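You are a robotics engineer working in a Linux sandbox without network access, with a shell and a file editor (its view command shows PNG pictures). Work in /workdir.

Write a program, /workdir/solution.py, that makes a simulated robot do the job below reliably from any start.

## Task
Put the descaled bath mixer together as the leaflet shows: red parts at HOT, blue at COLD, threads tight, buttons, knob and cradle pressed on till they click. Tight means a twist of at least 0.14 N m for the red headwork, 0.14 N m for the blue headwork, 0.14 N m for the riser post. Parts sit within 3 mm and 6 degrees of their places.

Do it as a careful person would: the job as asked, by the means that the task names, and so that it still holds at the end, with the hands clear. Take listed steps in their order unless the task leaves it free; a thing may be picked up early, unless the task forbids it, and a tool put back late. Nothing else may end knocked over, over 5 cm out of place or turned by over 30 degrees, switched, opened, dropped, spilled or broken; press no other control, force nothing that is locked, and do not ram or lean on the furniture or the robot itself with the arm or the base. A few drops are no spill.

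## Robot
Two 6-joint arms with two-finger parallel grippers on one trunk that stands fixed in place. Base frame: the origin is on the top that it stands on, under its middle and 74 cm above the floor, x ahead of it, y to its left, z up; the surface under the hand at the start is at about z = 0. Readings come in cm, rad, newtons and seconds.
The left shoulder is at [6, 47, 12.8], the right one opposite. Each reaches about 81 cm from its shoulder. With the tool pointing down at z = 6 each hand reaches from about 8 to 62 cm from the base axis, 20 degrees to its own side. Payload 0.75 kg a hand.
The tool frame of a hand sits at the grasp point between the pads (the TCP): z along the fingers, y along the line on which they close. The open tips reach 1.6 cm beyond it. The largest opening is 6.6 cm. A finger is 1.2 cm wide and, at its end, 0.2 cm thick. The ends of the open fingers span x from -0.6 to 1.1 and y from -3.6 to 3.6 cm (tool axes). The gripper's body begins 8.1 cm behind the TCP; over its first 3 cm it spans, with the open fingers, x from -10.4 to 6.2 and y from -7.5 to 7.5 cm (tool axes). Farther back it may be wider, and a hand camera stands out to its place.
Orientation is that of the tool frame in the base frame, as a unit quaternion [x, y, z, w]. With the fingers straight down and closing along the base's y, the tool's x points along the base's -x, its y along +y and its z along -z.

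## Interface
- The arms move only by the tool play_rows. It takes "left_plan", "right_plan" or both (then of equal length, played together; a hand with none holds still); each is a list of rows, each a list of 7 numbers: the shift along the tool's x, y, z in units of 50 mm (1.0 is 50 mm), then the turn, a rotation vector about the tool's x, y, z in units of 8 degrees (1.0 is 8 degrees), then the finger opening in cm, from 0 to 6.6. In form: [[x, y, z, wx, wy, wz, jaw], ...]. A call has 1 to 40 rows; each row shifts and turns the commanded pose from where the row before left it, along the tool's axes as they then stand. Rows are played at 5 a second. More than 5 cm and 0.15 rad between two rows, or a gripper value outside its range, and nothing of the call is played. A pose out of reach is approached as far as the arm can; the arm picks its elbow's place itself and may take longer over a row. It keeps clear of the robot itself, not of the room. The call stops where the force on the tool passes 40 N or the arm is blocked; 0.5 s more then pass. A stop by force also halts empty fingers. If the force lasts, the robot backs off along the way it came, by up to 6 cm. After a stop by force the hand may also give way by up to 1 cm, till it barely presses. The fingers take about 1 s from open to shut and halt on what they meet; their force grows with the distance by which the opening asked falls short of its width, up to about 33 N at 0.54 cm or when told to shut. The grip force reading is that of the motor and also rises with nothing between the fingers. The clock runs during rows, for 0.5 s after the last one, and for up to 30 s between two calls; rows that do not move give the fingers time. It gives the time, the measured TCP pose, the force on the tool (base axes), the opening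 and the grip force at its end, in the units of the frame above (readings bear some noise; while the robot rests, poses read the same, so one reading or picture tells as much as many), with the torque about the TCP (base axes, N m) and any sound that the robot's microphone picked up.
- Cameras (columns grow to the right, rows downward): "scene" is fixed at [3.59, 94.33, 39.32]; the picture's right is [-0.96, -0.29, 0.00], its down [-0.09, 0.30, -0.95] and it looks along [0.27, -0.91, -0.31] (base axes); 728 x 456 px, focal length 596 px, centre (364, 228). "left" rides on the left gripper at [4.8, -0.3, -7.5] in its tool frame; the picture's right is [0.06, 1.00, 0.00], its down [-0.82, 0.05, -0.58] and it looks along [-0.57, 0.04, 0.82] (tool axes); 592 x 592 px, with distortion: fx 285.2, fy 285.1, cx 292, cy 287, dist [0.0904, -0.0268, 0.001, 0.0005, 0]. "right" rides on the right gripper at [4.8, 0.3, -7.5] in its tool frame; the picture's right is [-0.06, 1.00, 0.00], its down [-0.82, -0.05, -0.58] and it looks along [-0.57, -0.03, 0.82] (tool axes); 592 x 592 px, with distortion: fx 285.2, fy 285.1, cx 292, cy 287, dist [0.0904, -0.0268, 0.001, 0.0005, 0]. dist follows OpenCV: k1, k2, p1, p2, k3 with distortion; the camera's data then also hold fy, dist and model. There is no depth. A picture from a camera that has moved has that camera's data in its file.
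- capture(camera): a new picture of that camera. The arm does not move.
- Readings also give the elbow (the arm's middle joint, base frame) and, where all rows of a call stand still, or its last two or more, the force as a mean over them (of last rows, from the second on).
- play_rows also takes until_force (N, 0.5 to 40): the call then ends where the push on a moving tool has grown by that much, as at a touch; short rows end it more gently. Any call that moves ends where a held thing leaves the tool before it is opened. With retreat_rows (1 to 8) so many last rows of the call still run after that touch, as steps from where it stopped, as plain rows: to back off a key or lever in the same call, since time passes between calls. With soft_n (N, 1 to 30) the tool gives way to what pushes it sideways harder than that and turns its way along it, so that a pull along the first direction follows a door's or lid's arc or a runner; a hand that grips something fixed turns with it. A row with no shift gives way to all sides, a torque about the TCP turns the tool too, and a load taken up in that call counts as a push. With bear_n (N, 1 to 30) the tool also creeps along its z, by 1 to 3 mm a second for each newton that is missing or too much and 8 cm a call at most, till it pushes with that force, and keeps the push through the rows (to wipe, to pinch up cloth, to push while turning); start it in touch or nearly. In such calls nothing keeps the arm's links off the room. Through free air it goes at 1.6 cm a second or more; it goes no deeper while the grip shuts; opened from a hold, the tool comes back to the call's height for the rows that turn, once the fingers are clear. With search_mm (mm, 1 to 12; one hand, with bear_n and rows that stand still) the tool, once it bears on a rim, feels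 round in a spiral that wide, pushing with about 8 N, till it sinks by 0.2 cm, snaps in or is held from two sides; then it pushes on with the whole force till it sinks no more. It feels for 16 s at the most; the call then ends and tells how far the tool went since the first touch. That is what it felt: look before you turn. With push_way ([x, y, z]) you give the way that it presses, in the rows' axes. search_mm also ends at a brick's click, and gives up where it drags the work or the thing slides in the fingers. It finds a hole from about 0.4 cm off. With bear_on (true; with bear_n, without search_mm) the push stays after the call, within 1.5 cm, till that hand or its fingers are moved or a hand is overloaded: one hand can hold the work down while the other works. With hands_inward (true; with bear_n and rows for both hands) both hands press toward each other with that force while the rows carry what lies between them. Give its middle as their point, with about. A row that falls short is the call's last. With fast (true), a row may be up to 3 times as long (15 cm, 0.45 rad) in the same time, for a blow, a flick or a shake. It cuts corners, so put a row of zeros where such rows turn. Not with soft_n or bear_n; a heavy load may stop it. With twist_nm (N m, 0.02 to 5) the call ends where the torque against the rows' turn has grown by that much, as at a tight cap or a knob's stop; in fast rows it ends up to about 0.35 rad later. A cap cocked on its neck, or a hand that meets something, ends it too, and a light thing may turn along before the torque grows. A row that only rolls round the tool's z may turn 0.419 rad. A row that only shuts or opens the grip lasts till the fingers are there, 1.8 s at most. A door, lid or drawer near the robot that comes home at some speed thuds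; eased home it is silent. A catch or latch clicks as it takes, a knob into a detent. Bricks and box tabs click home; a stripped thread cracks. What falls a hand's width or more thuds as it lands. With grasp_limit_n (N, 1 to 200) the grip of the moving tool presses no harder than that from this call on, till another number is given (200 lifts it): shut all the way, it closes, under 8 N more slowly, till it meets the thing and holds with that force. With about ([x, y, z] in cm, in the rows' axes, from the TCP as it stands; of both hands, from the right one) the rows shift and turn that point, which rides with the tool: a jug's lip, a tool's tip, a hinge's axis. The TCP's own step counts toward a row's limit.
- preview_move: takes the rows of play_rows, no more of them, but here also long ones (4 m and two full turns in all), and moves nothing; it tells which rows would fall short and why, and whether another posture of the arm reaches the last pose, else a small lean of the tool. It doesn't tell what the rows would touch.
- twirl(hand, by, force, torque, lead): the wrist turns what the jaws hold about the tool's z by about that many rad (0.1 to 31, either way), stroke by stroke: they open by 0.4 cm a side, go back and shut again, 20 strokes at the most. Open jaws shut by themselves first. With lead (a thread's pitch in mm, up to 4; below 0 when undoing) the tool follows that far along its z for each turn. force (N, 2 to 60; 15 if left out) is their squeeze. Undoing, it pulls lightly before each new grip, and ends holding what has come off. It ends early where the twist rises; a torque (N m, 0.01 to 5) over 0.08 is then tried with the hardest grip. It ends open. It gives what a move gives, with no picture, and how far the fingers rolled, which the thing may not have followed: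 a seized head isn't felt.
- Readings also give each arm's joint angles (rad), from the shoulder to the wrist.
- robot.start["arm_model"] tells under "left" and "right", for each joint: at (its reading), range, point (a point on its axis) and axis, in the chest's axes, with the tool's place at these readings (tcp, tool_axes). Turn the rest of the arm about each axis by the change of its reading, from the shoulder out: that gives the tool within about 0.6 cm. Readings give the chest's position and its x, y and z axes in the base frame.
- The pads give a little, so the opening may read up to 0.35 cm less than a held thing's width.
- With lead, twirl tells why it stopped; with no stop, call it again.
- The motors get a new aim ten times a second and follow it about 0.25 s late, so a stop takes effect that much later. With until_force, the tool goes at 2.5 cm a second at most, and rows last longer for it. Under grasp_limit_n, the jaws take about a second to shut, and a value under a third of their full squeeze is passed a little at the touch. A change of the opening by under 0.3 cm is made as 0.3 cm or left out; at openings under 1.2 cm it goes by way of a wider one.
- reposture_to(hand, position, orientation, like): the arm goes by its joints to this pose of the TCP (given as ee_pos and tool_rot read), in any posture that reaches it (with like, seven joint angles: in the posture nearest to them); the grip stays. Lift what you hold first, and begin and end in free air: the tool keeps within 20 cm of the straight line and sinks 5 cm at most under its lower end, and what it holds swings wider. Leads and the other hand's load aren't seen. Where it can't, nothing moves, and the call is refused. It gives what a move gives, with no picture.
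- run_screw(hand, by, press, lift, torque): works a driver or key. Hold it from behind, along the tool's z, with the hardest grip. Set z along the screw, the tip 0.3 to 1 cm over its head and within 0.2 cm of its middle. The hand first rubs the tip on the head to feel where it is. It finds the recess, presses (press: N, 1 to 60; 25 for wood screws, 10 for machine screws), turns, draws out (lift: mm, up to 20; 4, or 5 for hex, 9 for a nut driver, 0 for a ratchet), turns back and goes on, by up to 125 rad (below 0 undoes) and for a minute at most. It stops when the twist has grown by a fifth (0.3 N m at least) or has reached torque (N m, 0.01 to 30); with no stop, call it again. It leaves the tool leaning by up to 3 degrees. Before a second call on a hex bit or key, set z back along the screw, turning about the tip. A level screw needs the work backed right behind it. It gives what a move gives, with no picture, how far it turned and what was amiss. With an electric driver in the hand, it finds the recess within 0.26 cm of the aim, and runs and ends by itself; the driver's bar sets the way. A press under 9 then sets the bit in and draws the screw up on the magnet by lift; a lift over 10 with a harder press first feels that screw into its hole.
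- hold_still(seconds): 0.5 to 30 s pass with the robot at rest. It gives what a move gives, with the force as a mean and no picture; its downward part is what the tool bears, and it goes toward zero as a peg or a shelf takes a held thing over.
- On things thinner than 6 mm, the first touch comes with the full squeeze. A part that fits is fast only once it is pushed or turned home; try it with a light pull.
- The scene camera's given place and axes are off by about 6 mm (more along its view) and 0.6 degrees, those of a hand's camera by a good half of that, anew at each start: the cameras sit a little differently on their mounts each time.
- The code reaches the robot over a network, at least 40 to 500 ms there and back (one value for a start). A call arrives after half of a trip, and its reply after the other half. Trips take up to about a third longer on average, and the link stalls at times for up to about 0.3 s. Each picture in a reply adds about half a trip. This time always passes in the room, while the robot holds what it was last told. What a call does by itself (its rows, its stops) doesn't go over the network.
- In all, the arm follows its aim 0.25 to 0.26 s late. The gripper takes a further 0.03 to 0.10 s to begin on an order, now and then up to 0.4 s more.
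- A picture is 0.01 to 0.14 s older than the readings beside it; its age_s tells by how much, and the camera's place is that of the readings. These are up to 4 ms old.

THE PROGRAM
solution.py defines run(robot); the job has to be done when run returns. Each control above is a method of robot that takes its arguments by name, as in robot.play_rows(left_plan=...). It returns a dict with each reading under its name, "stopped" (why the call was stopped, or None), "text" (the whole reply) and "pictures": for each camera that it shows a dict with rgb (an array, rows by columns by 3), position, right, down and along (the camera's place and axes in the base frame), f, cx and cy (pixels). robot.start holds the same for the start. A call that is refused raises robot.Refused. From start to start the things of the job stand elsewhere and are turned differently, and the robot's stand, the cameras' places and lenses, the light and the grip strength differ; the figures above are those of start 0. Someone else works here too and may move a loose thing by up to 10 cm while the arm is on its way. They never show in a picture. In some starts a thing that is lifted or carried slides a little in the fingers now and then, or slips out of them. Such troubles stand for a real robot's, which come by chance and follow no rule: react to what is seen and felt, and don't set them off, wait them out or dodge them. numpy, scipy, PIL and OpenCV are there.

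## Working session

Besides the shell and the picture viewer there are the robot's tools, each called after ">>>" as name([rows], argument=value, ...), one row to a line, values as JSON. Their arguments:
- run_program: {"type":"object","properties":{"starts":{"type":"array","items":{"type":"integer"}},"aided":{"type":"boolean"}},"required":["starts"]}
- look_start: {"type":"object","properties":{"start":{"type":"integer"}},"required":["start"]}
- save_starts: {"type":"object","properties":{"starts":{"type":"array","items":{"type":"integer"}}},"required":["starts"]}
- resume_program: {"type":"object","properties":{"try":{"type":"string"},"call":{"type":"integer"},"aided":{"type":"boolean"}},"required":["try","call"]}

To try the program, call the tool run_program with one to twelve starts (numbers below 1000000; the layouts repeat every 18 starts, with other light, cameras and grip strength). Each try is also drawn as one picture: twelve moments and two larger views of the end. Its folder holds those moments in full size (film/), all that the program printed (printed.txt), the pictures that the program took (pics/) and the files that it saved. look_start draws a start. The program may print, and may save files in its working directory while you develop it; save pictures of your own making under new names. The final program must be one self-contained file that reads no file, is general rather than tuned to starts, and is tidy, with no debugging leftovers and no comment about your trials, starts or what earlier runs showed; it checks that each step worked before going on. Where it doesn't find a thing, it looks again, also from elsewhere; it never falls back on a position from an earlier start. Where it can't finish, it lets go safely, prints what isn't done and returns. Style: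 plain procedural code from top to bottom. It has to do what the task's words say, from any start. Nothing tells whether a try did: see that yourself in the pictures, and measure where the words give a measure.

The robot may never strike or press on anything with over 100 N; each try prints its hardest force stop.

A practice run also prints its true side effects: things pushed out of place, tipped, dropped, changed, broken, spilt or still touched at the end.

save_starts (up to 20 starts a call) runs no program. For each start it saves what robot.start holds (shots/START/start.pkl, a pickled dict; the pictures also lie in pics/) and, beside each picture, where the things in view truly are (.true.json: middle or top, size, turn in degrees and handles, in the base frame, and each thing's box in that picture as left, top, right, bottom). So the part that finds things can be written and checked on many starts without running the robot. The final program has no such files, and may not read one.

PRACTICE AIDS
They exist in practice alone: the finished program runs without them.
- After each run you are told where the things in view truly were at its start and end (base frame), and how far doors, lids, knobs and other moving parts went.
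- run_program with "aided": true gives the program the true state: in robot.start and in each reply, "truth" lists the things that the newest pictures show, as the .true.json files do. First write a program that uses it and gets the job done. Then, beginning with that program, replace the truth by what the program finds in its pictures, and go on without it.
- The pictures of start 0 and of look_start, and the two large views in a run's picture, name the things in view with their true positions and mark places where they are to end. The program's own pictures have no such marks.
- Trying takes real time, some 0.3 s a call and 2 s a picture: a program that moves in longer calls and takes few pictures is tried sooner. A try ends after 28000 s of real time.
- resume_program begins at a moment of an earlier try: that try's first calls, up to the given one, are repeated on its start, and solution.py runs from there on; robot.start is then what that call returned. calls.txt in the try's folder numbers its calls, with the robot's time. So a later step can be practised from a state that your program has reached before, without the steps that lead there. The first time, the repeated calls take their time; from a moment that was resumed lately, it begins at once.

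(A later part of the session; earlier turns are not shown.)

```bash
cd /workdir; cat src/p3_calib.py src/p4_shapes.py
```

```text
# ---------------------------------------------------------------- pictures and self-calibration

CAL_SPREAD = np.r_[0.02, 0.02, 0.02, 0.07, 0.04, 0.07,
                   1e-5, 0.002, 0.005, 0.012, 0.012, 1e-5,
                   [0.0015] * 6, [0.3] * 3, [0.004] * 3]
VIEW_SPREAD = np.r_[[0.04] * 3, [0.0015] * 3]


def read_pose(hand, reply):
    return vec(*reply[hand + "_ee_pos"]), Rotation.from_quat(reply[hand + "_tool_rot"]).as_matrix()


def picture_pose(picture):
    axes = np.array([picture["right"], picture["down"], picture["along"]]).T
    return vec(*picture["position"]), Rotation.from_matrix(axes).as_matrix()


def read_camera(hand, start):
    picture = start["pictures"][hand]
    height, width = picture["rgb"].shape[:2]
    K = np.array([[picture["f"], 0, picture["cx"]], [0, picture.get("fy", picture["f"]), picture["cy"]], [0, 0, 1]])
    ideal = K.copy()
    ideal[1, 1] = K[0, 0]
    maps = cv2.initUndistortRectifyMap(K, vec(*picture.get("dist", [0] * 5)), None, ideal, (width, height), cv2.CV_32FC1)
    ARM[hand].update(
        mount=chain(inverse(read_pose(hand, start)), picture_pose(picture)), f=K[0, 0], centre=K[:2, 2], maps=maps,
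        inside=(maps[0] > 2) & (maps[0] < width - 3) & (maps[1] > 2) & (maps[1] < height - 3))


def make_view(hand, picture, jaw):
    arm = ARM[hand]
    view = {"hand": hand, "jaw": jaw, "play": arm["play"].copy(),
            "q": solve(hand, chain(picture_pose(picture), inverse(arm["mount"]))),
            "rgb": cv2.remap(picture["rgb"], *arm["maps"], cv2.INTER_CUBIC, borderMode=cv2.BORDER_REPLICATE)}
    view["camera"] = expected_camera(view)
    return view


def expected_camera(view):
    return chain(true_tool(view["hand"], view["q"], view["play"]), camera_mount(view["hand"]))


def project(view, points):
    """Pixels and depths of points that are given in the camera's frame."""
    arm = ARM[view["hand"]]
    depth = np.maximum(points[..., 2], 0.5)
    return arm["f"] * points[..., :2] / depth[..., None] + arm["centre"], depth


def sight(view, pixels):
    """The directions in which pixels look, in the base frame."""
    arm = ARM[view["hand"]]
    flat = (pixels - arm["centre"]) / arm["f"]
    return unit(np.concatenate([flat, np.ones_like(flat[..., :1])], -1) @ view["camera"][1].T)


def find_features(view):
    grey = cv2.cvtColor(view["rgb"], cv2.COLOR_RGB2GRAY)
    free = cv2.erode(clear_pixels(view).astype(np.uint8), np.ones((21, 21), np.uint8))
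    spots, looks = cv2.SIFT_create(1500, contrastThreshold=0.012).detectAndCompute(grey, free)
    view["spots"] = np.array([spot.pt for spot in spots]) - 0.25
    view["looks"] = np.sqrt(looks / looks.sum(1, keepdims=True))


def match_features(a, b):
    alike = a["looks"] @ b["looks"].T
    i, j = np.arange(len(alike)), alike.argmax(1)
    best, mutual = alike[i, j], alike.argmax(0)[j] == i
    alike[i, j] = 0
    good = mutual & (1 - best < 0.64 * (1 - alike.max(1)))
    return i[good], j[good]


def link_features(views, matches, tolerance):
    """Groups the matches that agree with the cameras' places into tracks of one point each."""
    parent = {}

    def root(node):
        while parent.setdefault(node, node) != node:
            node = parent[node]
        return node

    for (a, b), (i, j) in matches.items():
        one, two = sight(views[a], views[a]["spots"][i]), sight(views[b], views[b]["spots"][j])
        base = unit(views[a]["camera"][0] - views[b]["camera"][0])
        n1, n2 = np.cross(one, base), np.cross(two, base)
        miss = (n1 * two).sum(1) / np.sqrt((n1 ** 2 + n2 ** 2).sum(1))
        good = (abs(miss) < tolerance) & ((two - one) @ base > -tolerance) & ((n1 * n2).sum(1) > 0)
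        i, j = i[good], j[good]
        if tolerance > 0.05:
            if len(i) < 12:
                continue
            rays = [local(views[k]["camera"], views[k]["camera"][0] + r[good]) for k, r in ((a, one), (b, two))]
            agree = cv2.findEssentialMat(*[r[:, :2] / r[:, 2:] for r in rays], EYE, cv2.RANSAC, 0.999, 0.0035)[1]
            if agree is None or agree.sum() < 12:
                continue
            i, j = i[agree[:, 0] > 0], j[agree[:, 0] > 0]
        for m, n in zip(i, j):
            parent[root((a, m))] = root((b, n))
    tracks = {}
    for node in list(parent):
        tracks.setdefault(root(node), []).append(node)
    least = 3 if tolerance > 0.005 else 2
    return [track for track in tracks.values() if len(track) >= least and len({k for k, _ in track}) == len(track)]


def calibration_slopes(view):
    """How the camera's pose depends on the calibration of its arm."""
    hand, q = view["hand"], view["q"]
    J = jacobian(hand, q + joint_error(hand, q, view["play"]), view["camera"][0])
    R = true_tool(hand, q, view["play"])[1]
    return np.hstack([J, J * weight_torques(hand, q), J * view["play"], block_diag(R, R)])


def adjust_bundle(views, tracks, rounds, widest):
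    """Fits the cameras' poses, the points seen and both arms' calibrations to the tracks."""
    seen = np.array([k for track in tracks for k, _ in track])
    which = np.array([n for n, track in enumerate(tracks) for _ in track])
    pixels = np.array([views[k]["spots"][i] for track in tracks for k, i in track])
    f = np.array([ARM[view["hand"]]["f"] for view in views])[seen, None]
    flat = (pixels - np.array([ARM[view["hand"]]["centre"] for view in views])[seen]) / f
    count, size = len(views), 30.0
    middle = np.mean([view["camera"][0] for view in views], 0)

    def cameras():
        return ((np.array([view["camera"][0] for view in views])[seen] - middle) / size,
                np.array([view["camera"][1] for view in views])[seen])

    def total(index, values, length):
        out = np.zeros((length,) + values.shape[1:])
        np.add.at(out, index, values)
        return out

    C, R = cameras()
    rays = unit(np.einsum("nij,nj->ni", R, np.c_[flat, np.ones(len(flat))]))
    first = np.unique(which, return_index=True)[1]
    guesses = C[first, None] + rays[first, None] * np.geomspace(0.25, 15, 16)[:, None]
    miss = total(which, norm(unit(guesses[which] - C[:, None]) - rays[:, None]), len(tracks))
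    X = unit(np.c_[guesses[np.arange(len(tracks)), miss.argmin(1)], np.ones(len(tracks))])
    for turn in range(rounds):
        C, R = cameras()
        w = X[which, :3] - C * X[which, 3:]
        y = np.einsum("nji,nj->ni", R, w)
        y[:, 2] = np.maximum(y[:, 2], 1e-3)
        error = f * (y[:, :2] / y[:, 2:] - flat)
        slope = np.concatenate([np.eye(2) / y[:, 2, None, None], -(y[:, :2] / y[:, 2:] ** 2)[:, :, None]], 2)
        slope = f[:, None] * slope @ R.transpose(0, 2, 1)
        width = max(0.6, widest * 0.7 ** turn)
        weight = 1 / np.sqrt(width ** 2 + (error ** 2).sum(1))[:, None, None]
        Jc = weight * np.concatenate([-slope * X[which, 3, None, None] / size, np.cross(slope, w[:, None])], 2)
        Jp = weight * np.concatenate([slope, -slope @ C[:, :, None]], 2)
        r = weight * error[:, :, None]
        JcT, JpT = Jc.transpose(0, 2, 1), Jp.transpose(0, 2, 1)
        give = np.linalg.inv(total(which, JpT @ Jp, len(X)) + 1e4 * X[:, :, None] * X[:, None] + 10 * np.eye(4))
        pull = total(which, JpT @ r, len(X))
        B, BG = np.zeros((2, count, 6, len(X), 4))
        B[seen, :, which] = JcT @ Jp
        BG[seen, :, which] = JcT @ Jp @ give[which]
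        B, BG = B.reshape(6 * count, -1), BG.reshape(6 * count, -1)
        spread = np.tile(CAL_SPREAD, 2)
        H = block_diag(block_diag(*total(seen, JcT @ Jc, count)) - BG @ B.T, np.diag(spread ** -2))
        g = np.r_[total(seen, JcT @ r, count).ravel() - BG @ pull.ravel(),
                  np.concatenate([ARM[hand]["cal"] for hand in HANDS]) / spread ** 2]
        for k, view in enumerate(views):
            A, at = np.zeros((6, len(g))), 6 * count + 24 * HANDS.index(view["hand"])
            A[:, 6 * k:6 * k + 6], A[:, at:at + 24] = np.eye(6), -calibration_slopes(view)
            A /= VIEW_SPREAD[:, None]
            H += A.T @ A
            g += A.T @ (gap(view["camera"], expected_camera(view)) / VIEW_SPREAD)
        for k, hand in enumerate(HANDS):
            if "mount_seen" in ARM[hand]:
                at = slice(6 * count + 24 * k + 18, 6 * count + 24 * k + 24)
                value, firmness = ARM[hand]["mount_seen"]
                H[at, at] += firmness
                g[at] += firmness @ (ARM[hand]["cal"][18:] - value)
        step = -np.linalg.solve(H, g)
        X = unit(X - (give @ (pull + (B.T @ step[:6 * count]).reshape(-1, 4, 1)))[:, :, 0])
        for view, part in zip(views, step[:6 * count].reshape(-1, 6)):
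            view["camera"] = nudged(view["camera"], part)
        for hand, part in zip(HANDS, step[6 * count:].reshape(2, -1)):
            ARM[hand]["cal"] = ARM[hand]["cal"] + part
    sure = (np.bincount(which, norm(error) < 1.2) >= 3) & (X[:, 3] > 0.3)
    JOB["cloud"] = middle + size * X[sure, :3] / X[sure, 3:]
    return np.bincount(seen[norm(error) < 1.2], minlength=count)


def calibrate(views):
    """Finds the arms' errors from what the pictures have in common; tells each picture's support."""
    for view in views:
        if "spots" not in view:
            find_features(view)
    matches = {(a, b): match_features(views[a], views[b]) for a in range(len(views)) for b in range(a)}
    for tolerance, rounds, widest in ((0.2, 16, 30), (0.015, 10, 6), (0.004, 8, 3)):
        tracks = link_features(views, matches, tolerance)
        if len(tracks) < 30:
            return np.zeros(len(views))
        support = adjust_bundle(views, tracks, rounds, widest)
        for hand in HANDS:
            if "mount_seen" not in ARM[hand]:
                sight_fingers(hand, [view for view in views if view["hand"] == hand])
    for view in views:
        del view["clear"]
    return support


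SURVEY = ((13, 30, 29, 0, -5, 0), (19, 37, 27, -90, 5, 10), (27, 33, 30, 0, -12, -12), (37, 40, 28, -60, -5, 0),
          (41, 30, 29, 30, -15, 0), (40, 25, 27, 122, -5, -8), (29, 13, 28, 80, 0, 0), (21, 7, 29, 5, -8, 0),
          (29, 13, 29, -65, -5, 5))


def survey_poses(hand):
    """Views over the hand's half of the table that also work all of its joints."""
    s = np.sign(ARM[hand]["shoulder"][1])
    return [camera_at(hand, vec(x, s * y, z), *np.radians([s * yaw, lean, s * side]))
            for x, y, z, yaw, lean, side in SURVEY]


# ---------------------------------------------------------------- shapes
# A shape is a mesh of small quads.  A profile runs from the bottom, up the outside and into the bore,
# as rows of radius, height and the stuff of the band that follows.

BRASS, CHROME, RED, BLUE, WHITE, WOOD, MAT, BLACK, BORE = range(9)
MAT_TOP, BOARD_TOP = 0.8, 2.0


def circle(sides):
    turns = np.arange(sides) * 2 * np.pi / sides
    return np.c_[np.cos(turns), np.sin(turns)]


def polygon(corners, step):
    return np.vstack([np.linspace(a, b, int(norm(b - a) / step + 0.993), endpoint=False)
                      for a, b in zip(corners, np.roll(corners, -1, 0))])


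def lathe(profile, pose=ORIGIN, outline=circle(24), step=0.4):
    rows = np.array([(*row, 0)[:3] for row in profile], float)
    size = vec(norm(outline).max(), 1)
    counts = (norm(np.diff(rows[:, :2], axis=0) * size) / step + 0.993).astype(int)
    fine = np.vstack([np.linspace(a, b, n, endpoint=False) for a, b, n in zip(rows, rows[1:], counts)] + [rows[-1]])
    stuff = np.repeat(rows[:-1, 2], counts).astype(int)
    grid = carry(pose, np.dstack([fine[:, None, :1] * outline, np.repeat(fine[:, 1:2], len(outline), 1)]))
    beside = np.roll(grid, -1, 1)
    quads = np.stack([grid[:-1], beside[:-1], beside[1:], grid[1:]], 2).reshape(-1, 4, 3)
    faces = np.arange(len(quads)).reshape(len(stuff), -1)
    ends = np.vstack([np.stack(pair, 2).reshape(-1, 2, 3) for pair in ((grid[1:-1], beside[1:-1]), (grid[:-1], grid[1:]))])
    sides = np.vstack([np.stack(pair, 2).reshape(-1, 2) for pair in ((faces[:-1], faces[1:]), (np.roll(faces, 1, 1), faces))])
    normals = unit(np.cross(quads[:, 2] - quads[:, 0], quads[:, 3] - quads[:, 1]))
    stuff = np.repeat(stuff, len(outline))
    bent = (normals[sides[:, 0]] * normals[sides[:, 1]]).sum(1) < 0.72
    return {"quads": quads, "normals": normals, "stuff": stuff, "ends": ends, "sides": sides,
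            "crisp": bent & (stuff[sides[:, 0]] < BLACK) | (stuff[sides[:, 0]] != stuff[sides[:, 1]])}


def along(start, way):
    return vec(*start), swing(UP, unit(vec(*way)))


def tube(points, radius, sides=16):
    points = np.array(points, float)
    return [lathe([(radius, 0, CHROME), (radius, norm(b - a))], along(a, b - a), circle(sides))
            for a, b in zip(points, points[1:])]


def block(low, high, stuff, step):
    (x0, y0, z0), (x1, y1, z1) = low, high
    corners = np.array([(1, 1), (-1, 1), (-1, -1), (1, -1)]) * vec(x1 - x0, y1 - y0) / 2
    return lathe([(0, z0, stuff), (1, z0, stuff), (1, z1, stuff), (0, z1)], (vec(x0 + x1, y0 + y1, 0) / 2, EYE),
                 polygon(corners, step), 2 * step)


def moved(shape, pose):
    return dict(shape, quads=carry(pose, shape["quads"]), ends=carry(pose, shape["ends"]),
                normals=shape["normals"] @ pose[1].T)


def joined(*shapes):
    firsts = np.cumsum([0] + [len(shape["quads"]) for shape in shapes])
    whole = {key: np.concatenate([shape[key] for shape in shapes]) for key in ("quads", "normals", "stuff", "ends", "crisp")}
    whole["sides"] = np.vstack([shape["sides"] + first for shape, first in zip(shapes, firsts)])
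    quads = whole["quads"]
    whole["centres"] = quads.mean(1)
    outside = whole["centres"] + 0.7 * whole["normals"]
    whole["open"] = (cKDTree(whole["centres"]).query(outside)[0] > 0.5) | (whole["stuff"] == BLACK)
    whole["slab"] = (whole["stuff"] == (MAT if MAT in whole["stuff"] else WOOD))
    whole["areas"] = norm(np.cross(quads[:, 2] - quads[:, 0], quads[:, 3] - quads[:, 1])) / 2
    return whole


def copies(shapes, count):
    return [moved(shape, (np.zeros(3), rot_z(2 * np.pi * k / count))) for k in range(count) for shape in shapes]


def jumper_shape():
    return joined(lathe([(0, 0, BLACK), (0.9, 0, BLACK), (0.9, 0.3, BRASS), (0.91, 0.5, BRASS), (0.31, 0.5, BRASS),
                         (0.31, 2.88, BRASS), (0.21, 3.0, BRASS), (0, 3.0)]))


def piston_shape():
    return joined(lathe([(0, 0, BRASS), (0.69, 0, BRASS), (0.815, 0.13, BRASS), (0.815, 0.43, BLACK), (0.815, 0.78, BRASS),
                         (0.815, 2.42, BLACK), (0.815, 2.77, BRASS), (0.815, 3.07, BRASS), (0.69, 3.2, BRASS), (0, 3.2)]))


def headwork_shape(colour):
    return joined(
        lathe([(0.38, 0.5, BORE), (0.38, 0, BRASS), (0.92, 0, BRASS), (1.0, 0.8)]),
        lathe([(0.6, 0.8, BRASS), (1.5, 0.8, BRASS), (1.5, 2.0, BRASS), (0.6, 2.0)], ORIGIN, polygon(circle(6), 0.3)),
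        lathe([(0.88, 2.0, BRASS), (0.92, 2.2, colour), (0.92, 3.12, colour), (0.4, 3.12, BRASS), (0.4, 6.72, BRASS),
               (0.3, 6.8, BRASS), (0, 6.8)]))


def shroud_shape():
    return joined(lathe([(1.0, 2.7, BORE), (1.85, 1.3, BORE), (1.9, 0, CHROME), (2.06, 0, CHROME), (1.97, 0.9, CHROME),
                         (1.9, 1.7, CHROME), (1.54, 2.46, CHROME), (1.0, 3.1, CHROME), (0.48, 3.1, BLACK), (0.48, 2.8, BLACK),
                         (0, 2.8)]))


def handle_shape():
    spoke = lathe([(0.34, 0.9, CHROME), (0.32, 1.78, CHROME), (0.52, 2.3, CHROME), (0.55, 2.5, CHROME), (0.28, 2.8, CHROME),
                   (0, 2.8)], along((0, 0, 1.2), (1, 0, 0)), circle(12))
    hub = lathe([(0, 0.5, BLACK), (0.44, 0.5, BLACK), (0.44, 0, CHROME), (0.95, 0, CHROME), (1.08, 1.6, CHROME),
                 (0.96, 2.0, CHROME), (0.44, 2.0, BLACK), (0.44, 1.5, BLACK), (0, 1.5)])
    return joined(hub, *copies([spoke], 4))


def button_shape(colour):
    return joined(lathe([(0, 0.5, BORE), (0.42, 0.5, BORE), (0.42, 0, CHROME), (1.04, 0, CHROME), (1.04, 0.44, colour),
                         (1.05, 1.1, colour), (0.92, 1.4, colour), (0, 1.4)]))


def knob_shape():
    return joined(lathe([(0, 0.8, BORE), (0.35, 0.8, BORE), (0.35, 0, WHITE), (1.0, 0, WHITE), (1.07, 1.72, WHITE),
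                         (0.82, 2.2, WHITE), (0, 2.2)]))


def riser_shape():
    return joined(lathe([(0, 0.9, BORE), (1.3, 0.9, BORE), (1.3, 0, CHROME), (1.78, 0, CHROME), (1.78, 1.2, CHROME),
                         (1.6, 1.45, CHROME), (1.32, 2.2, CHROME), (0.7, 3.2, CHROME), (0.7, 8.4, CHROME), (0.9, 8.85, CHROME),
                         (0.9, 9.5, CHROME), (0.4, 9.5, BRASS), (0.4, 10.6, BRASS), (0.3, 10.7, BRASS), (0, 10.7)]))


def cradle_shape():
    prong = [(0, 1.8), (0.95, 1.85), (1.48, 2.3), (1.48, 3.55), (2.02, 4.47)]
    forks = [piece for side in (-1, 1) for piece in tube([(3.8, side * y, z) for y, z in prong], 0.28, 10)]
    hub = lathe([(0.42, 0.5, BORE), (0.42, 0, CHROME), (0.9, 0, CHROME), (0.9, 1.78, CHROME), (0.7, 2.0, CHROME), (0, 2.0)])
    return joined(hub, *copies(forks + [block((0.6, -0.42, 1.7), (3.6, 0.42, 2.0), CHROME, 0.3)], 2))


def handset_shape():
    """The grip lies along x, and the head hangs at its -x end."""
    grip = lathe([(0.63, -7.6, CHROME), (0.63, -5.7, CHROME), (1.12, -5.7, CHROME), (1.28, -5.3, CHROME), (1.1, -4.95, WHITE),
                  (1.1, 5.9, CHROME), (1.28, 6.25, CHROME), (1.12, 6.64, CHROME), (0.8, 6.64, BRASS), (0.8, 8.15, BRASS),
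                  (0, 8.15)], along((0, 0, 0), (1, 0, 0)))
    head = lathe([(0, -3.4, CHROME), (2.5, -3.4, CHROME), (2.62, -2.95, CHROME), (1.23, -2.25, CHROME), (0.68, -1.5, CHROME),
                  (0.63, -1.1)], (vec(-9.1, 0, 0), EYE))
    return joined(grip, head, *tube([(-7.6, 0, 0), (-8.65, 0, -0.15), (-9.1, 0, -1.1)], 0.63))


def mixer_shape():
    """COLD is at +x and the spout points to -y."""
    port = lathe([(2.6, 2, CHROME), (2.6, 2.35, CHROME), (1.35, 3.15, CHROME), (1.35, 4.15, CHROME), (2.05, 5.7, CHROME),
                  (2.05, 8.47, CHROME), (1.06, 8.47, BORE), (1.06, 6, BORE), (0, 6)], (vec(9, 0, 0), EYE))
    centre = lathe([(1.2, 4.2, CHROME), (1.96, 4.8, CHROME), (1.96, 8.27, CHROME), (1.23, 8.27, BRASS), (1.23, 9.08, BRASS),
                    (0.94, 9.08, BORE), (0.94, 7, BORE), (0, 7)])
    pin = lathe([(0.8, 7, CHROME), (0.8, 8.1, CHROME), (0.29, 8.1, BRASS), (0.29, 9.2, BRASS), (0, 9.2)],
                (vec(0, -5.6, 0), EYE), circle(16))
    spout = tube([(0, -1.8, 5.7), (0, -6.7, 6.3), (0, -8.1, 6.0), (0, -8.85, 4.55)], 1.05)
    board = block((-13.5, -7.68, 0), (13.5, 5.3, BOARD_TOP), WOOD, 1)
    return joined(centre, pin, board, *spout, *copies([port] + tube([(2, 0, 5.74), (7, 0, 5.74)], 1.1), 2))


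def mat_shape(width, *fittings):
    return joined(block((-10.5, -width / 2, 0), (10.5, width / 2, MAT_TOP), MAT, 1), *fittings)


def pegged_mat_shape():
    return mat_shape(20, *[lathe([(0.3, 0.8, WOOD), (0.3, 2, WOOD), (0, 2)], (vec(7.5, y, 0), EYE), circle(8))
                           for y in (-1.5, 5.5)])


def blocked_mat_shape():
    return mat_shape(24, *[block((5.5, y - 0.4, 0.8), (9.5, y + 0.4, 4.3), WOOD, 0.5) for y in (-5.8, 1.9)])
```

```bash
cd /workdir; cat src/p5_fit.py src/p6_find.py
```

```text
# ---------------------------------------------------------------- fitting shapes to pictures

FINGER_EDGES = (((0.83, 0.15, 1.6), (1.57, 1.66, -2.0), 14), ((-0.16, 0, 1.6), (-2.31, 0.58, -4.5), 20),
                ((0.83, 0, 1.6), (-0.16, 0, 1.6), 6))
FINGER_HULLS = (((0.83, 0, 1.6), (-0.16, 0, 1.6), (0.83, 0.15, 1.6), (2.1, 0.57, -4.4), (2.1, 2.66, -4.4),
                 (-3.2, 0.8, -7), (-3.2, 2.7, -7)),
                ((2.1, 0.57, -4.4), (2.1, 2.7, -4.4), (3.1, 0.7, -5.3), (3.1, 2.7, -5.3), (2.8, 0.7, -7.5), (2.8, 2.9, -7.5),
                 (-3.2, 0.8, -7), (-3.2, 2.9, -7), (-3.2, 0.3, -8.1), (-3.2, 2.9, -8.1)))


def on_finger(points, side, opening):
    return (np.array(points, float) + vec(0, opening / 2, 0)) * vec(1, side, 1)


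def clear_pixels(view):
    """Where the picture shows the room, not the hand's own fingers."""
    if "clear" not in view:
        hidden = np.uint8(~ARM[view["hand"]]["inside"])
        for hull in FINGER_HULLS:
            for side in (-1, 1):
                pixels = project(view, local(camera_mount(view["hand"]), on_finger(hull, side, view["jaw"])))[0]
                cv2.fillConvexPoly(hidden, cv2.convexHull(np.int32(pixels.round())), 1)
        view["clear"] = cv2.dilate(hidden, np.ones((5, 5), np.uint8)) == 0
    return view["clear"]


def pick(image, pixels):
    """The image's values at these pixels; zero outside it."""
    x, y = np.moveaxis(np.int32(pixels + 0.5), -1, 0)
    inside = (x >= 0) & (y >= 0) & (x < image.shape[1]) & (y < image.shape[0])
    values = image[y * inside, x * inside]
    values[~inside] = 0
    return values


def draw(view, shape, pose):
    """For each pixel, one more than the number of the quad seen there; and which quads face the camera."""
    seen = chain(inverse(view["camera"]), pose)
    pixels, depth = project(view, carry(seen, shape["quads"]))
    sightlines = shape["centres"] - inverse(seen)[0]
    front = (sightlines * shape["normals"]).sum(1) < 0
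    order = np.flatnonzero(front & (shape["stuff"] != WOOD) & (shape["stuff"] != MAT) & (depth.min(1) > 1))
    order = order[np.argsort(-depth[order].mean(1))]
    image = np.zeros(view["rgb"].shape[:2], np.uint16)
    for number, corners in zip(order.tolist(), np.int32(pixels[order] * 16)):
        cv2.fillConvexPoly(image, corners, number + 1, shift=4)
    return image, front, np.r_[1e3, depth.mean(1)]


def behind(view, things):
    """The view, with the depth from which on these things hide others."""
    depth = np.full(view["rgb"].shape[:2], 1e3)
    for thing in things:
        image, _, depths = draw(view, thing["shape"], thing["pose"])
        depth = np.minimum(depth, depths[image])
    return dict(view, depth=depth)


def outline_points(view, shape, pose):
    """The shape's visible edges: their numbers, middles in the picture, normals there and lengths."""
    image, front, depths = draw(view, shape, pose)
    one, two = front[shape["sides"]].T
    edges = np.flatnonzero((one != two) | (shape["crisp"] & one))
    ends, depth = project(view, local(view["camera"], carry(pose, shape["ends"][edges])))
    middle, way = ends.mean(1), ends[:, 1] - ends[:, 0]
    across = unit(way[:, ::-1] * vec(1, -1))
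    cover = np.max([depths[pick(image, middle + k * across)] for k in (-1, 0, 1)], 0)
    if "depth" in view:
        cover = np.minimum(cover, pick(view["depth"], middle))
    good = (depth.min(1) > 2) & (depth.mean(1) < cover + 0.3) & (norm(way) > 0.7)
    for k in (-2, 2):
        good &= pick(clear_pixels(view), middle + k * across)
    return edges[good], middle[good], across[good], norm(way)[good]


def edge_peaks(rgb, middles, across, reach):
    """Searches across each edge; gives the offsets of the steps in colour there, and how clear they are."""
    offsets = np.arange(-reach - 1, reach + 1.1, 0.5)
    beside = across[:, ::-1] * vec(1, -1)
    lines = [middles[:, None] + offsets[:, None] * across[:, None] + k * beside[:, None] for k in (-1.5, 0, 1.5)]
    lines = [cv2.remap(rgb, np.float32(line), None, cv2.INTER_CUBIC).astype(np.float32) for line in lines]
    mean = cv2.blur(sum(lines) / 3, (3, 1))
    step = norm(mean[:, 2:] - mean[:, :-2]) - norm(lines[2] - lines[0])[:, 1:-1] / 6
    step /= 5 + 0.06 * mean[:, 1:-1].mean(2)
    left, mid, right = step[:, :-2], step[:, 1:-1], step[:, 2:]
    clear = np.where((mid > left) & (mid >= right) & (mid > 0), mid ** 2 / (1 + mid ** 2), 0)
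    where = offsets[2:-2] + 0.25 * (right - left) / np.maximum(2 * mid - left - right, 1e-6)
    best = np.argsort(-clear, 1)[:, :3 + int(reach / 2)]
    return np.take_along_axis(where, best, 1), np.take_along_axis(clear, best, 1)


def pixel_slopes(view, points, across):
    """How fast points move across their edges in the picture as they move in the base frame."""
    C, R = view["camera"]
    p = local(view["camera"], points)
    slopes = np.c_[across, -(across * p[:, :2]).sum(1) / p[:, 2]] / p[:, 2:]
    return ARM[view["hand"]]["f"] * slopes @ R.T


def weigh_peaks(where, clear, expected, width):
    """For each edge: how far its peaks lie from where it is expected, and how much to trust that."""
    miss = where - expected[:, None]
    share = clear * np.exp(-0.5 * (miss / width[:, None]) ** 2)
    total = share.sum(1)
    return (share * miss).sum(1) / (total + 1e-9), total / (total + 0.25)


def fit(shape, pose, views, spread, reaches=(0.3, 0.12), prior=None, shake=0.04):
    """Moves a shape onto the edges in the pictures.

    spread is how far (shift, turn) it may well lie from the prior pose, reaches how far each pass searches,
    shake how far each picture may be off by itself, besides a doubt about the distance that it tells.
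    Gives the pose and the share of its edges that were found.
    """
    prior = pose if prior is None else prior
    firmness = np.diag(np.array(spread, float) ** -2) if np.ndim(spread) == 1 else np.linalg.inv(spread)
    for reach in reaches:
        found = []
        for view in views:
            edges, middles, across, lengths = outline_points(view, shape, pose)
            if len(edges) < 8:
                continue
            points = carry(pose, shape["ends"][edges].mean(1))
            slopes = pixel_slopes(view, points, across)
            scale = norm(slopes)
            peaks = edge_peaks(view["rgb"], middles, across, int(np.clip(1.6 * reach * np.median(scale), 3, 30)))
            ray = 0.6 * (points.mean(0) - view["camera"][0]) / norm(middles.std(0))
            found.append((np.c_[slopes, np.cross(points - pose[0], slopes)], scale, np.minimum(lengths, 8) / 8, *peaks,
                          np.linalg.inv(shake ** 2 * EYE + np.outer(ray, ray))))
        if not found:
            return pose, 0.0
        step, own = np.zeros(6), np.zeros((len(found), 3))
        for shrink in np.geomspace(0.7, 0.25, 7):
            H, g, hit, keep = firmness.copy(), firmness @ (gap(prior, pose) - step), 0, []
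            for (J, scale, size, where, clear, steadiness), shift in zip(found, own):
                width = np.maximum(shrink * reach * scale, 0.7)
                miss, trust = weigh_peaks(where, clear, J @ step + J[:, :3] @ shift, width)
                weighted = J.T * size * trust / (0.5 * width.mean()) ** 2
                Hv, gv = weighted @ J, weighted @ (miss + J[:, :3] @ shift)
                give = np.linalg.inv(Hv[:3, :3] + steadiness)
                H += Hv - Hv[:, :3] @ give @ Hv[:3]
                g += gv - Hv[:, :3] @ give @ gv[:3]
                hit += size @ trust
                keep.append((give, Hv[:3], gv[:3]))
            change = np.linalg.solve(H, g)
            step += change
            own = [give @ (gv - Hv @ change) for give, Hv, gv in keep]
        pose = nudged(pose, step)
    return pose, hit / sum(item[2].sum() for item in found)


def sight_fingers(hand, views):
    """Finds where the camera sits on its hand from the outline of the open fingers."""
    arm = ARM[hand]
    rgb = np.maximum(np.median([view["rgb"] for view in views], 0), 60).astype(np.uint8)
    ends = np.vstack([np.stack([line[1:-2], line[2:-1]], 1) for line in (np.linspace(a, b, n + 3) for a, b, n in FINGER_EDGES)])
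    ends = np.vstack([on_finger(ends, side, views[0]["jaw"]) for side in (-1, 1)])
    value, firmness = arm["cal"][18:], np.diag(CAL_SPREAD[18:] ** -2)
    for reach in (20, 10, 5, 3):
        view = {"hand": hand, "camera": nudged(arm["mount"], value)}
        pixels = project(view, local(view["camera"], ends))[0]
        across = unit((pixels[:, 1] - pixels[:, 0])[:, ::-1] * vec(1, -1))
        where, clear = edge_peaks(rgb, pixels.mean(1), across, reach)
        clear *= (clear > 0.6) & pick(arm["inside"], pixels.mean(1))[:, None]
        slopes = -pixel_slopes(view, ends.mean(1), across)
        J, step = np.c_[slopes, np.cross(ends.mean(1) - view["camera"][0], slopes)], np.zeros(6)
        for width in np.geomspace(0.6 * reach, 0.25 * reach, 4):
            miss, trust = weigh_peaks(where, clear, J @ step, np.full(len(J), width))
            H = J.T * trust @ J / (0.7 * width) ** 2
            step += np.linalg.solve(H + firmness, J.T @ (trust * miss) / (0.7 * width) ** 2 - firmness @ (value + step))
        value = value + step
    if trust.mean() > 0.35:
        arm["mount_seen"] = value, H + firmness
    dbg("fingers", hand, value[:3], np.degrees(value[3:]), trust.mean())  #DEV


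# ---------------------------------------------------------------- finding things
# Colours are taken relative to the table's, as log red/green, log blue/green and log brightness.
# For each stuff: their means, their spreads and their correlations.

COLOURS = (((0.16, -0.57, -0.52), (0.134, 0.358, 0.45), (-0.85, -0.92, 0.78)),
           ((-0.05, 0.17, -0.19), (0.045, 0.056, 0.33), (-0.79, -0.45, 0.21)),
           ((1.01, 0.06, -0.63), (0.397, 0.102, 0.39), (-0.29, -0.82, 0.59)),
           ((-0.55, 0.76, -0.58), (0.252, 0.189, 0.35), (-0.81, 0.20, -0.58)),
           ((-0.08, 0.18, 0.26), (0.037, 0.049, 0.17), (-0.86, -0.73, 0.73)),
           ((0.01, -0.01, -0.05), (0.039, 0.048, 0.19), (-0.83, -0.71, 0.67)),
           ((0.24, -0.10, -0.75), (0.045, 0.055, 0.26), (-0.85, -0.53, 0.47)),
           ((-0.02, 0.16, -2.22), (0.123, 0.150, 0.81), (-0.67, -0.08, -0.10)))
GROUND = BORE
CELL = 0.4
TABLE = vec(4, -58), vec(58, 58)

# For each kind of thing: its shape, how often it repeats round its axis (0: round), the tilts at which it rests.
KINDS = {
    "pegged mat": (pegged_mat_shape(), 1, (0,)),
    "blocked mat": (blocked_mat_shape(), 1, (0,)),
    "mixer": (mixer_shape(), 1, (0,)),
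    "piston": (piston_shape(), 0, (0, 90)),
    "jumper": (jumper_shape(), 0, (0, 104)),
    "red headwork": (headwork_shape(RED), 6, (0, 90, 100)),
    "blue headwork": (headwork_shape(BLUE), 6, (0, 90, 100)),
    "shroud": (shroud_shape(), 0, (0, 20, 96, 180)),
    "handle": (handle_shape(), 4, (0, 180)),
    "knob": (knob_shape(), 0, (0, 90, 180)),
    "red button": (button_shape(RED), 0, (0, 90, 180)),
    "blue button": (button_shape(BLUE), 0, (0, 90, 180)),
    "riser": (riser_shape(), 0, (0, 96)),
    "cradle": (cradle_shape(), 2, (0, 75, 180)),
    "handset": (handset_shape(), 1, (0, 60, -60))}
SLABS = ("pegged mat", "blocked mat", "mixer")
THINGS = []


def new_thing(kind, pose):
    return {"kind": kind, "shape": KINDS[kind][0], "pose": pose}


def points_of(thing):
    return carry(thing["pose"], thing["shape"]["centres"])


def middle_of(thing):
    points = points_of(thing)
    return (points.min(0) + points.max(0)) / 2


def ground_height(points, margin=0.0):
    """The height of the table, mat or board under each point."""
    height = np.zeros(points.shape[:-1])
    for thing in THINGS:
        if thing["kind"] in SLABS:
            slab = thing["shape"]["quads"][thing["shape"]["slab"]].reshape(-1, 3)
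            p = local(thing["pose"], points)[..., :2]
            inside = ((p > slab.min(0)[:2] - margin) & (p < slab.max(0)[:2] + margin)).all(-1)
            height = np.maximum(height, inside * slab[:, 2].max())
    return height


def find_leaflet():
    """Stands a wall where most of the points seen high over the table lie in one leaning plane."""
    cloud = JOB["cloud"][(JOB["cloud"][:, 2] > 3) & (norm(JOB["cloud"]) < 90)]
    if len(cloud) < 20:
        return
    a, b, c = cloud[np.random.default_rng(0).integers(len(cloud), size=(3, 500))]
    normals = unit(np.cross(b - a, c - a))
    on = (abs(normals @ cloud.T - (normals * a).sum(1, keepdims=True)) < 0.4) & (abs(normals[:, 2:] - 0.45) < 0.4)
    sheet = cloud[on[on.sum(1).argmax()]]
    if len(sheet) < 20:
        return
    normal = np.linalg.svd(sheet - sheet.mean(0))[2][2]
    normal *= np.sign(normal[2])
    R = rot_z(np.arctan2(-normal[1], -normal[0]))
    lean = np.arcsin(normal[2])
    low, high = np.percentile(sheet @ R[:, 1], (2, 98)) + vec(-5, 5)
    wall = moved(block((0, low, 0), (0.5, high, 29), WHITE, 0.5), (np.zeros(3), rot_y(lean)))
    shape = joined(wall, block((0.5, low, 0), (18, high, 1), WHITE, 0.5))
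    THINGS.append({"kind": "leaflet", "shape": shape, "pose": (-R[:, 0] * (sheet.mean(0) @ normal) / np.cos(lean), R)})


def tints(rgb):
    return np.log(rgb + np.float32(6)) @ np.float32([[1, 0, 1 / 3], [-1, -1, 1 / 3], [0, 1, 1 / 3]])


def learn_table_colour(hand, views):
    grid = np.mgrid[16:42, -50:51, 0:1].reshape(3, -1).T
    seen = []
    for view in views:
        pixels = project(view, local(view["camera"], grid))[0]
        seen.append(tints(pick(view["rgb"], pixels[pick(clear_pixels(view), pixels)])))
    seen = np.vstack(seen)
    ARM[hand]["wood"] = np.median(seen[seen[:, 2] > np.median(seen[:, 2])], 0)


def chances(view):
    """For each pixel of the halved picture, how well it goes with each stuff and with the ground."""
    if "chances" not in view:
        colours = tints(cv2.pyrDown(view["rgb"])) - ARM[view["hand"]]["wood"]
        odds = []
        for mean, spread, (ab, ac, bc) in COLOURS:
            cov = np.array([[1, ab, ac], [ab, 1, bc], [ac, bc, 1]]) * np.outer(spread, spread)
            miss = (colours - np.float32(mean)) @ np.float32(np.linalg.cholesky(np.linalg.inv(cov)))
            odds.append((1 + (miss ** 2).sum(-1) / 5) ** -4 / np.sqrt(np.linalg.det(cov)))
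        p = np.dstack(odds + [odds[WOOD] + odds[MAT]]) / sum(odds)[..., None]
        p[..., CHROME] += 0.7 * p[..., WHITE]
        p[..., WHITE] += 0.3 * p[..., CHROME]
        view["chances"] = np.uint8(255 * np.minimum(p, 1))
    return view["chances"]


def gather_evidence(views, low, high):
    """For each cell of a box over the table, the chances of each stuff, as a mean over the pictures."""
    axes = [np.arange(a, b, CELL, dtype=np.float32) for a, b in zip(low, high)]
    plane = np.dstack(np.meshgrid(*axes, [0], indexing="ij"))
    volume = np.zeros((32,) + plane.shape[:2] + (GROUND + 1,), np.uint8)
    for level in range(len(volume)):
        total, count = np.zeros(volume.shape[1:], np.float32), np.full(plane.shape[:2], 0.1, np.float32)
        for view in views:
            seen = local(view["camera"], plane + UP * level * CELL)
            pixels = project(view, seen)[0]
            weight = np.float32(pick(clear_pixels(view), pixels) * np.minimum(1, (27 / norm(seen)) ** 4))
            total += weight[..., None] * cv2.remap(chances(view), np.float32(pixels / 2), None, cv2.INTER_LINEAR)
            count += weight
        volume[level] = total / count[..., None]
    return volume, plane


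def telling(shape, R):
    """How much the colour of each quad tells; steep chrome mirrors the table."""
    level = shape["normals"] @ R[2] > 0.5
    return np.where(level, vec(1, 1, 1, 1, 1, 0, 1, 1, 0)[shape["stuff"]], vec(1, 0.2, 1, 1, 1, 0, 1, 0, 0)[shape["stuff"]])


def sample(weights, count):
    return np.searchsorted(np.cumsum(weights) / weights.sum(), (np.arange(count) + 0.5) / count)


def resting_origin(shape, R):
    """Where a shape's origin is when it rests in this turn with its middle over the frame's origin."""
    points = shape["centres"] @ R.T
    return -np.r_[(points.min(0) + points.max(0))[:2] / 2, (shape["quads"] @ R[2]).min()]


def template(shape, R):
    """For a shape resting in this turn: its origin, and the cells (level, x, y, stuff) on it and round it."""
    points, normals, origin = shape["centres"] @ R.T, shape["normals"] @ R.T, resting_origin(shape, R)
    stuff, up = shape["stuff"], normals[:, 2]
    weights = shape["areas"] * telling(shape, R) * np.maximum(up + 0.3, 0) * shape["open"]
    body = sample(weights / np.sqrt(np.bincount(stuff, weights) + 0.1)[stuff], 120)
    outer = shape["open"] & (up > -0.5) & ((up < 0.5) | (stuff != MAT)) & (stuff != WOOD)
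    halo = sample(shape["areas"] * outer, 80)
    spots = np.vstack([points[body], points[halo] + 0.8 * normals[halo]]) + origin
    stuff = np.r_[stuff[body], np.full(len(halo), WOOD if MAT in stuff else GROUND)]
    return origin, np.c_[np.int32(np.round(np.maximum(spots[:, 2], 0) / CELL)), np.int32(np.round(spots[:, :2] / CELL)), stuff]


def resting_turns(kind):
    shape, repeats, tilts = KINDS[kind]
    turns = []
    for tilt in tilts:
        R = rot_x(np.radians(tilt))
        span = 2 * np.pi if tilt % 180 else 2 * np.pi / repeats if repeats else 0
        step = min(0.5, 1.5 / np.ptp(shape["centres"] @ R.T, axis=0)[:2].max())
        yaws = np.arange(-0.7, 0.7, step) if "mat" in kind else np.linspace(0, span, int(span / step) + 1, endpoint=False)
        turns += [rot_z(yaw) @ R for yaw in yaws]
    return np.array(turns)


def likely_poses(kind, volume, plane):
    """Yields, place after place, the poses at which the evidence looks most like this kind of thing."""
    shape = KINDS[kind][0]
    stuffs = [s for s in set(shape["stuff"]) if s not in (WOOD, BORE)]
    levels = 8 + int(shape["centres"][:, 2].max() / CELL)
    signs = cv2.blur(np.float32(volume[:levels, :, :, stuffs].sum(-1).max(0)), (3, 3))
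    floor = ground_height(plane)
    known = [thing for thing in THINGS if "mat" not in thing["kind"]]
    if known and kind not in SLABS:
        signs *= solid(known).query(plane + UP * (floor[..., None] + 1), distance_upper_bound=1)[0] > 0.6
    xs, ys = np.nonzero(signs > 50)
    levels = np.int32(floor[xs, ys] / CELL + 0.5)
    turns, steps = resting_turns(kind), np.array(volume.strides)
    templates = [template(shape, R) for R in turns]
    scores = np.zeros((len(turns), len(xs)))
    for k, (_, cells) in enumerate(templates):
        seen = volume.take((np.c_[levels, xs, ys] @ steps[:3])[:, None] + cells @ steps, mode="clip")
        groups = np.float32(cells[:, 3:] == np.unique(cells[:, 3]))
        scores[k] = np.exp(np.log(seen @ groups / groups.sum(0) / 255 + 0.02) @ groups.mean(0))
    ways = turns[:, :, [2, 0] if KINDS[kind][1] in (1, 2) else [2]]
    while len(xs) and scores.max() > 0:
        best, n = scores.max(), scores.max(0).argmax()
        near = np.hypot(xs - xs[n], ys - ys[n]) * CELL < 2
        here, poses = scores * near, []
        while len(poses) < 5 and here.max() > 0.75 * best:
            k, n = np.unravel_index(here.argmax(), here.shape)
            poses.append((plane[xs[n], ys[n]] + UP * levels[n] * CELL + templates[k][0], turns[k]))
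            dbg("likely", kind, poses[-1][0], turns[k][:, 2], here[k, n], level=3)  #DEV
            here[(ways * ways[k]).sum(1).min(1) > 0.95] = 0
        scores[:, near] = 0
        yield poses


def best_views(thing, views, count):
    """The pictures that show the most of a thing."""
    points = points_of(thing)[::9]
    worth = []
    for view in views:
        pixels, depth = project(view, local(view["camera"], points))
        worth.append(pick(clear_pixels(view), pixels).mean() ** 2 / norm(points.mean(0) - view["camera"][0]))
    return [views[k] for k in np.argsort(worth)[::-1][:count] if worth[k] > 0.1 * max(worth)]


def colour_match(thing, views):
    """How far the pixels that a thing would cover have its colours."""
    shape = thing["shape"]
    stuff, worth = shape["stuff"], telling(shape, thing["pose"][1])
    quads, seen = [np.zeros(0, int)], [np.zeros(0)]
    for view in views:
        image, _, depths = draw(view, shape, thing["pose"])
        image = (image * clear_pixels(view) * (depths[image] < view.get("depth", 1e3) + 0.3))[::2, ::2]
        quads.append(image[image > 0] - 1)
        seen.append(chances(view)[image > 0, stuff[quads[-1]]] / 255)
    quads = np.concatenate(quads)
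    counts = np.bincount(stuff[quads], worth[quads], BORE + 1)
    means = np.bincount(stuff[quads], worth[quads] * np.concatenate(seen), BORE + 1) / (counts + 1e-9)
    vague = np.isin(np.arange(BORE + 1), (CHROME, BLACK))
    doubt = np.maximum(1 - means / np.where(vague, 0.4, 0.55), 0) * counts / (counts + np.where(vague, 60, 15))
    return np.prod(1 - 0.8 * doubt)


def settle(thing, views, spread, reaches, count=6):
    """Fits a thing to the pictures and judges how well it matches them."""
    views = best_views(thing, views, count)
    thing["pose"], edges = fit(thing["shape"], thing["pose"], views, spread, reaches)
    colours = 1 if "mat" in thing["kind"] else colour_match(thing, views)
    thing["match"] = edges * colours
    thing["detail"] = edges, colours, len(views)  #DEV
    return thing


def solid(things):
    """A search tree of the things' points that stand above the ground."""
    return cKDTree(np.vstack([points_of(thing)[~thing["shape"]["slab"]] for thing in things]))


def overlap(a, b):
    if (a["kind"] in SLABS) != (b["kind"] in SLABS) and "mixer" not in (a["kind"], b["kind"]):
        return False
    small, large = sorted((a, b), key=lambda thing: thing["shape"]["areas"].sum())
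    return np.median(cKDTree(points_of(large)).query(points_of(small)[::5])[0]) < (3 if "mat" in a["kind"] else 0.55)


def find(kinds, views, low, high, least=0.42):
    """Looks for one thing of each kind listed and adds those found to THINGS; gives the kinds not found."""
    volume, plane = gather_evidence(views, low, high)
    wanted, guesses = list(kinds), []

    def accept(thing, match):
        taken = any(overlap(thing, other) for other in THINGS)
        dbg("guess", thing["kind"], middle_of(thing), thing["match"], np.array(thing["detail"]), taken, level=3)  #DEV
        if thing["kind"] in wanted and thing["match"] > match and not taken:
            wanted.remove(thing["kind"])
            THINGS.append(settle(thing, views, [0.3] * 3 + [0.15] * 3, (0.2, 0.1), 10))

    for kind in sorted(set(kinds), key=lambda kind: (-KINDS[kind][0]["areas"].sum(), kind)):
        tilt = 0.02 if kind in SLABS else 0.25
        for _, poses in zip(range(3 + 2 * kinds.count(kind)), likely_poses(kind, volume, plane)):
            tries = [settle(new_thing(kind, pose), views, [0.6] * 3 + [tilt, tilt, 0.2], (0.7, 0.35, 0.15), 5) for pose in poses]
            guesses.append(max(tries, key=lambda thing: thing["match"]))
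            accept(guesses[-1], 0.6)
            if kind not in wanted:
                break
    for thing in sorted(guesses, key=lambda thing: -thing["match"]):
        accept(thing, least)
    return wanted


def level_world(views):
    """Corrects the calibrated frame so that the mats and the board lie at height zero."""
    feet = np.vstack([carry(thing["pose"], vec((-7, 0, 0), (7, 0, 0))) for thing in THINGS if thing["kind"] in SLABS])
    firm = np.vstack([np.c_[feet[:, :2], np.ones(len(feet))], 5 * EYE[:2]])
    a, b, c = np.linalg.lstsq(firm, np.r_[feet[:, 2], 0, 0], rcond=None)[0]
    dbg("level", a, b, c, feet[:, 2] - firm[:-2] @ vec(a, b, c))  #DEV
    JOB["level"] = -c * UP, swing(unit(vec(-a, -b, 1)), UP)
    for thing in THINGS:
        thing["pose"] = chain(JOB["level"], thing["pose"])
    for view in views:
        view["camera"] = chain(JOB["level"], view["camera"])
    JOB["cloud"] = carry(JOB["level"], JOB["cloud"])
```

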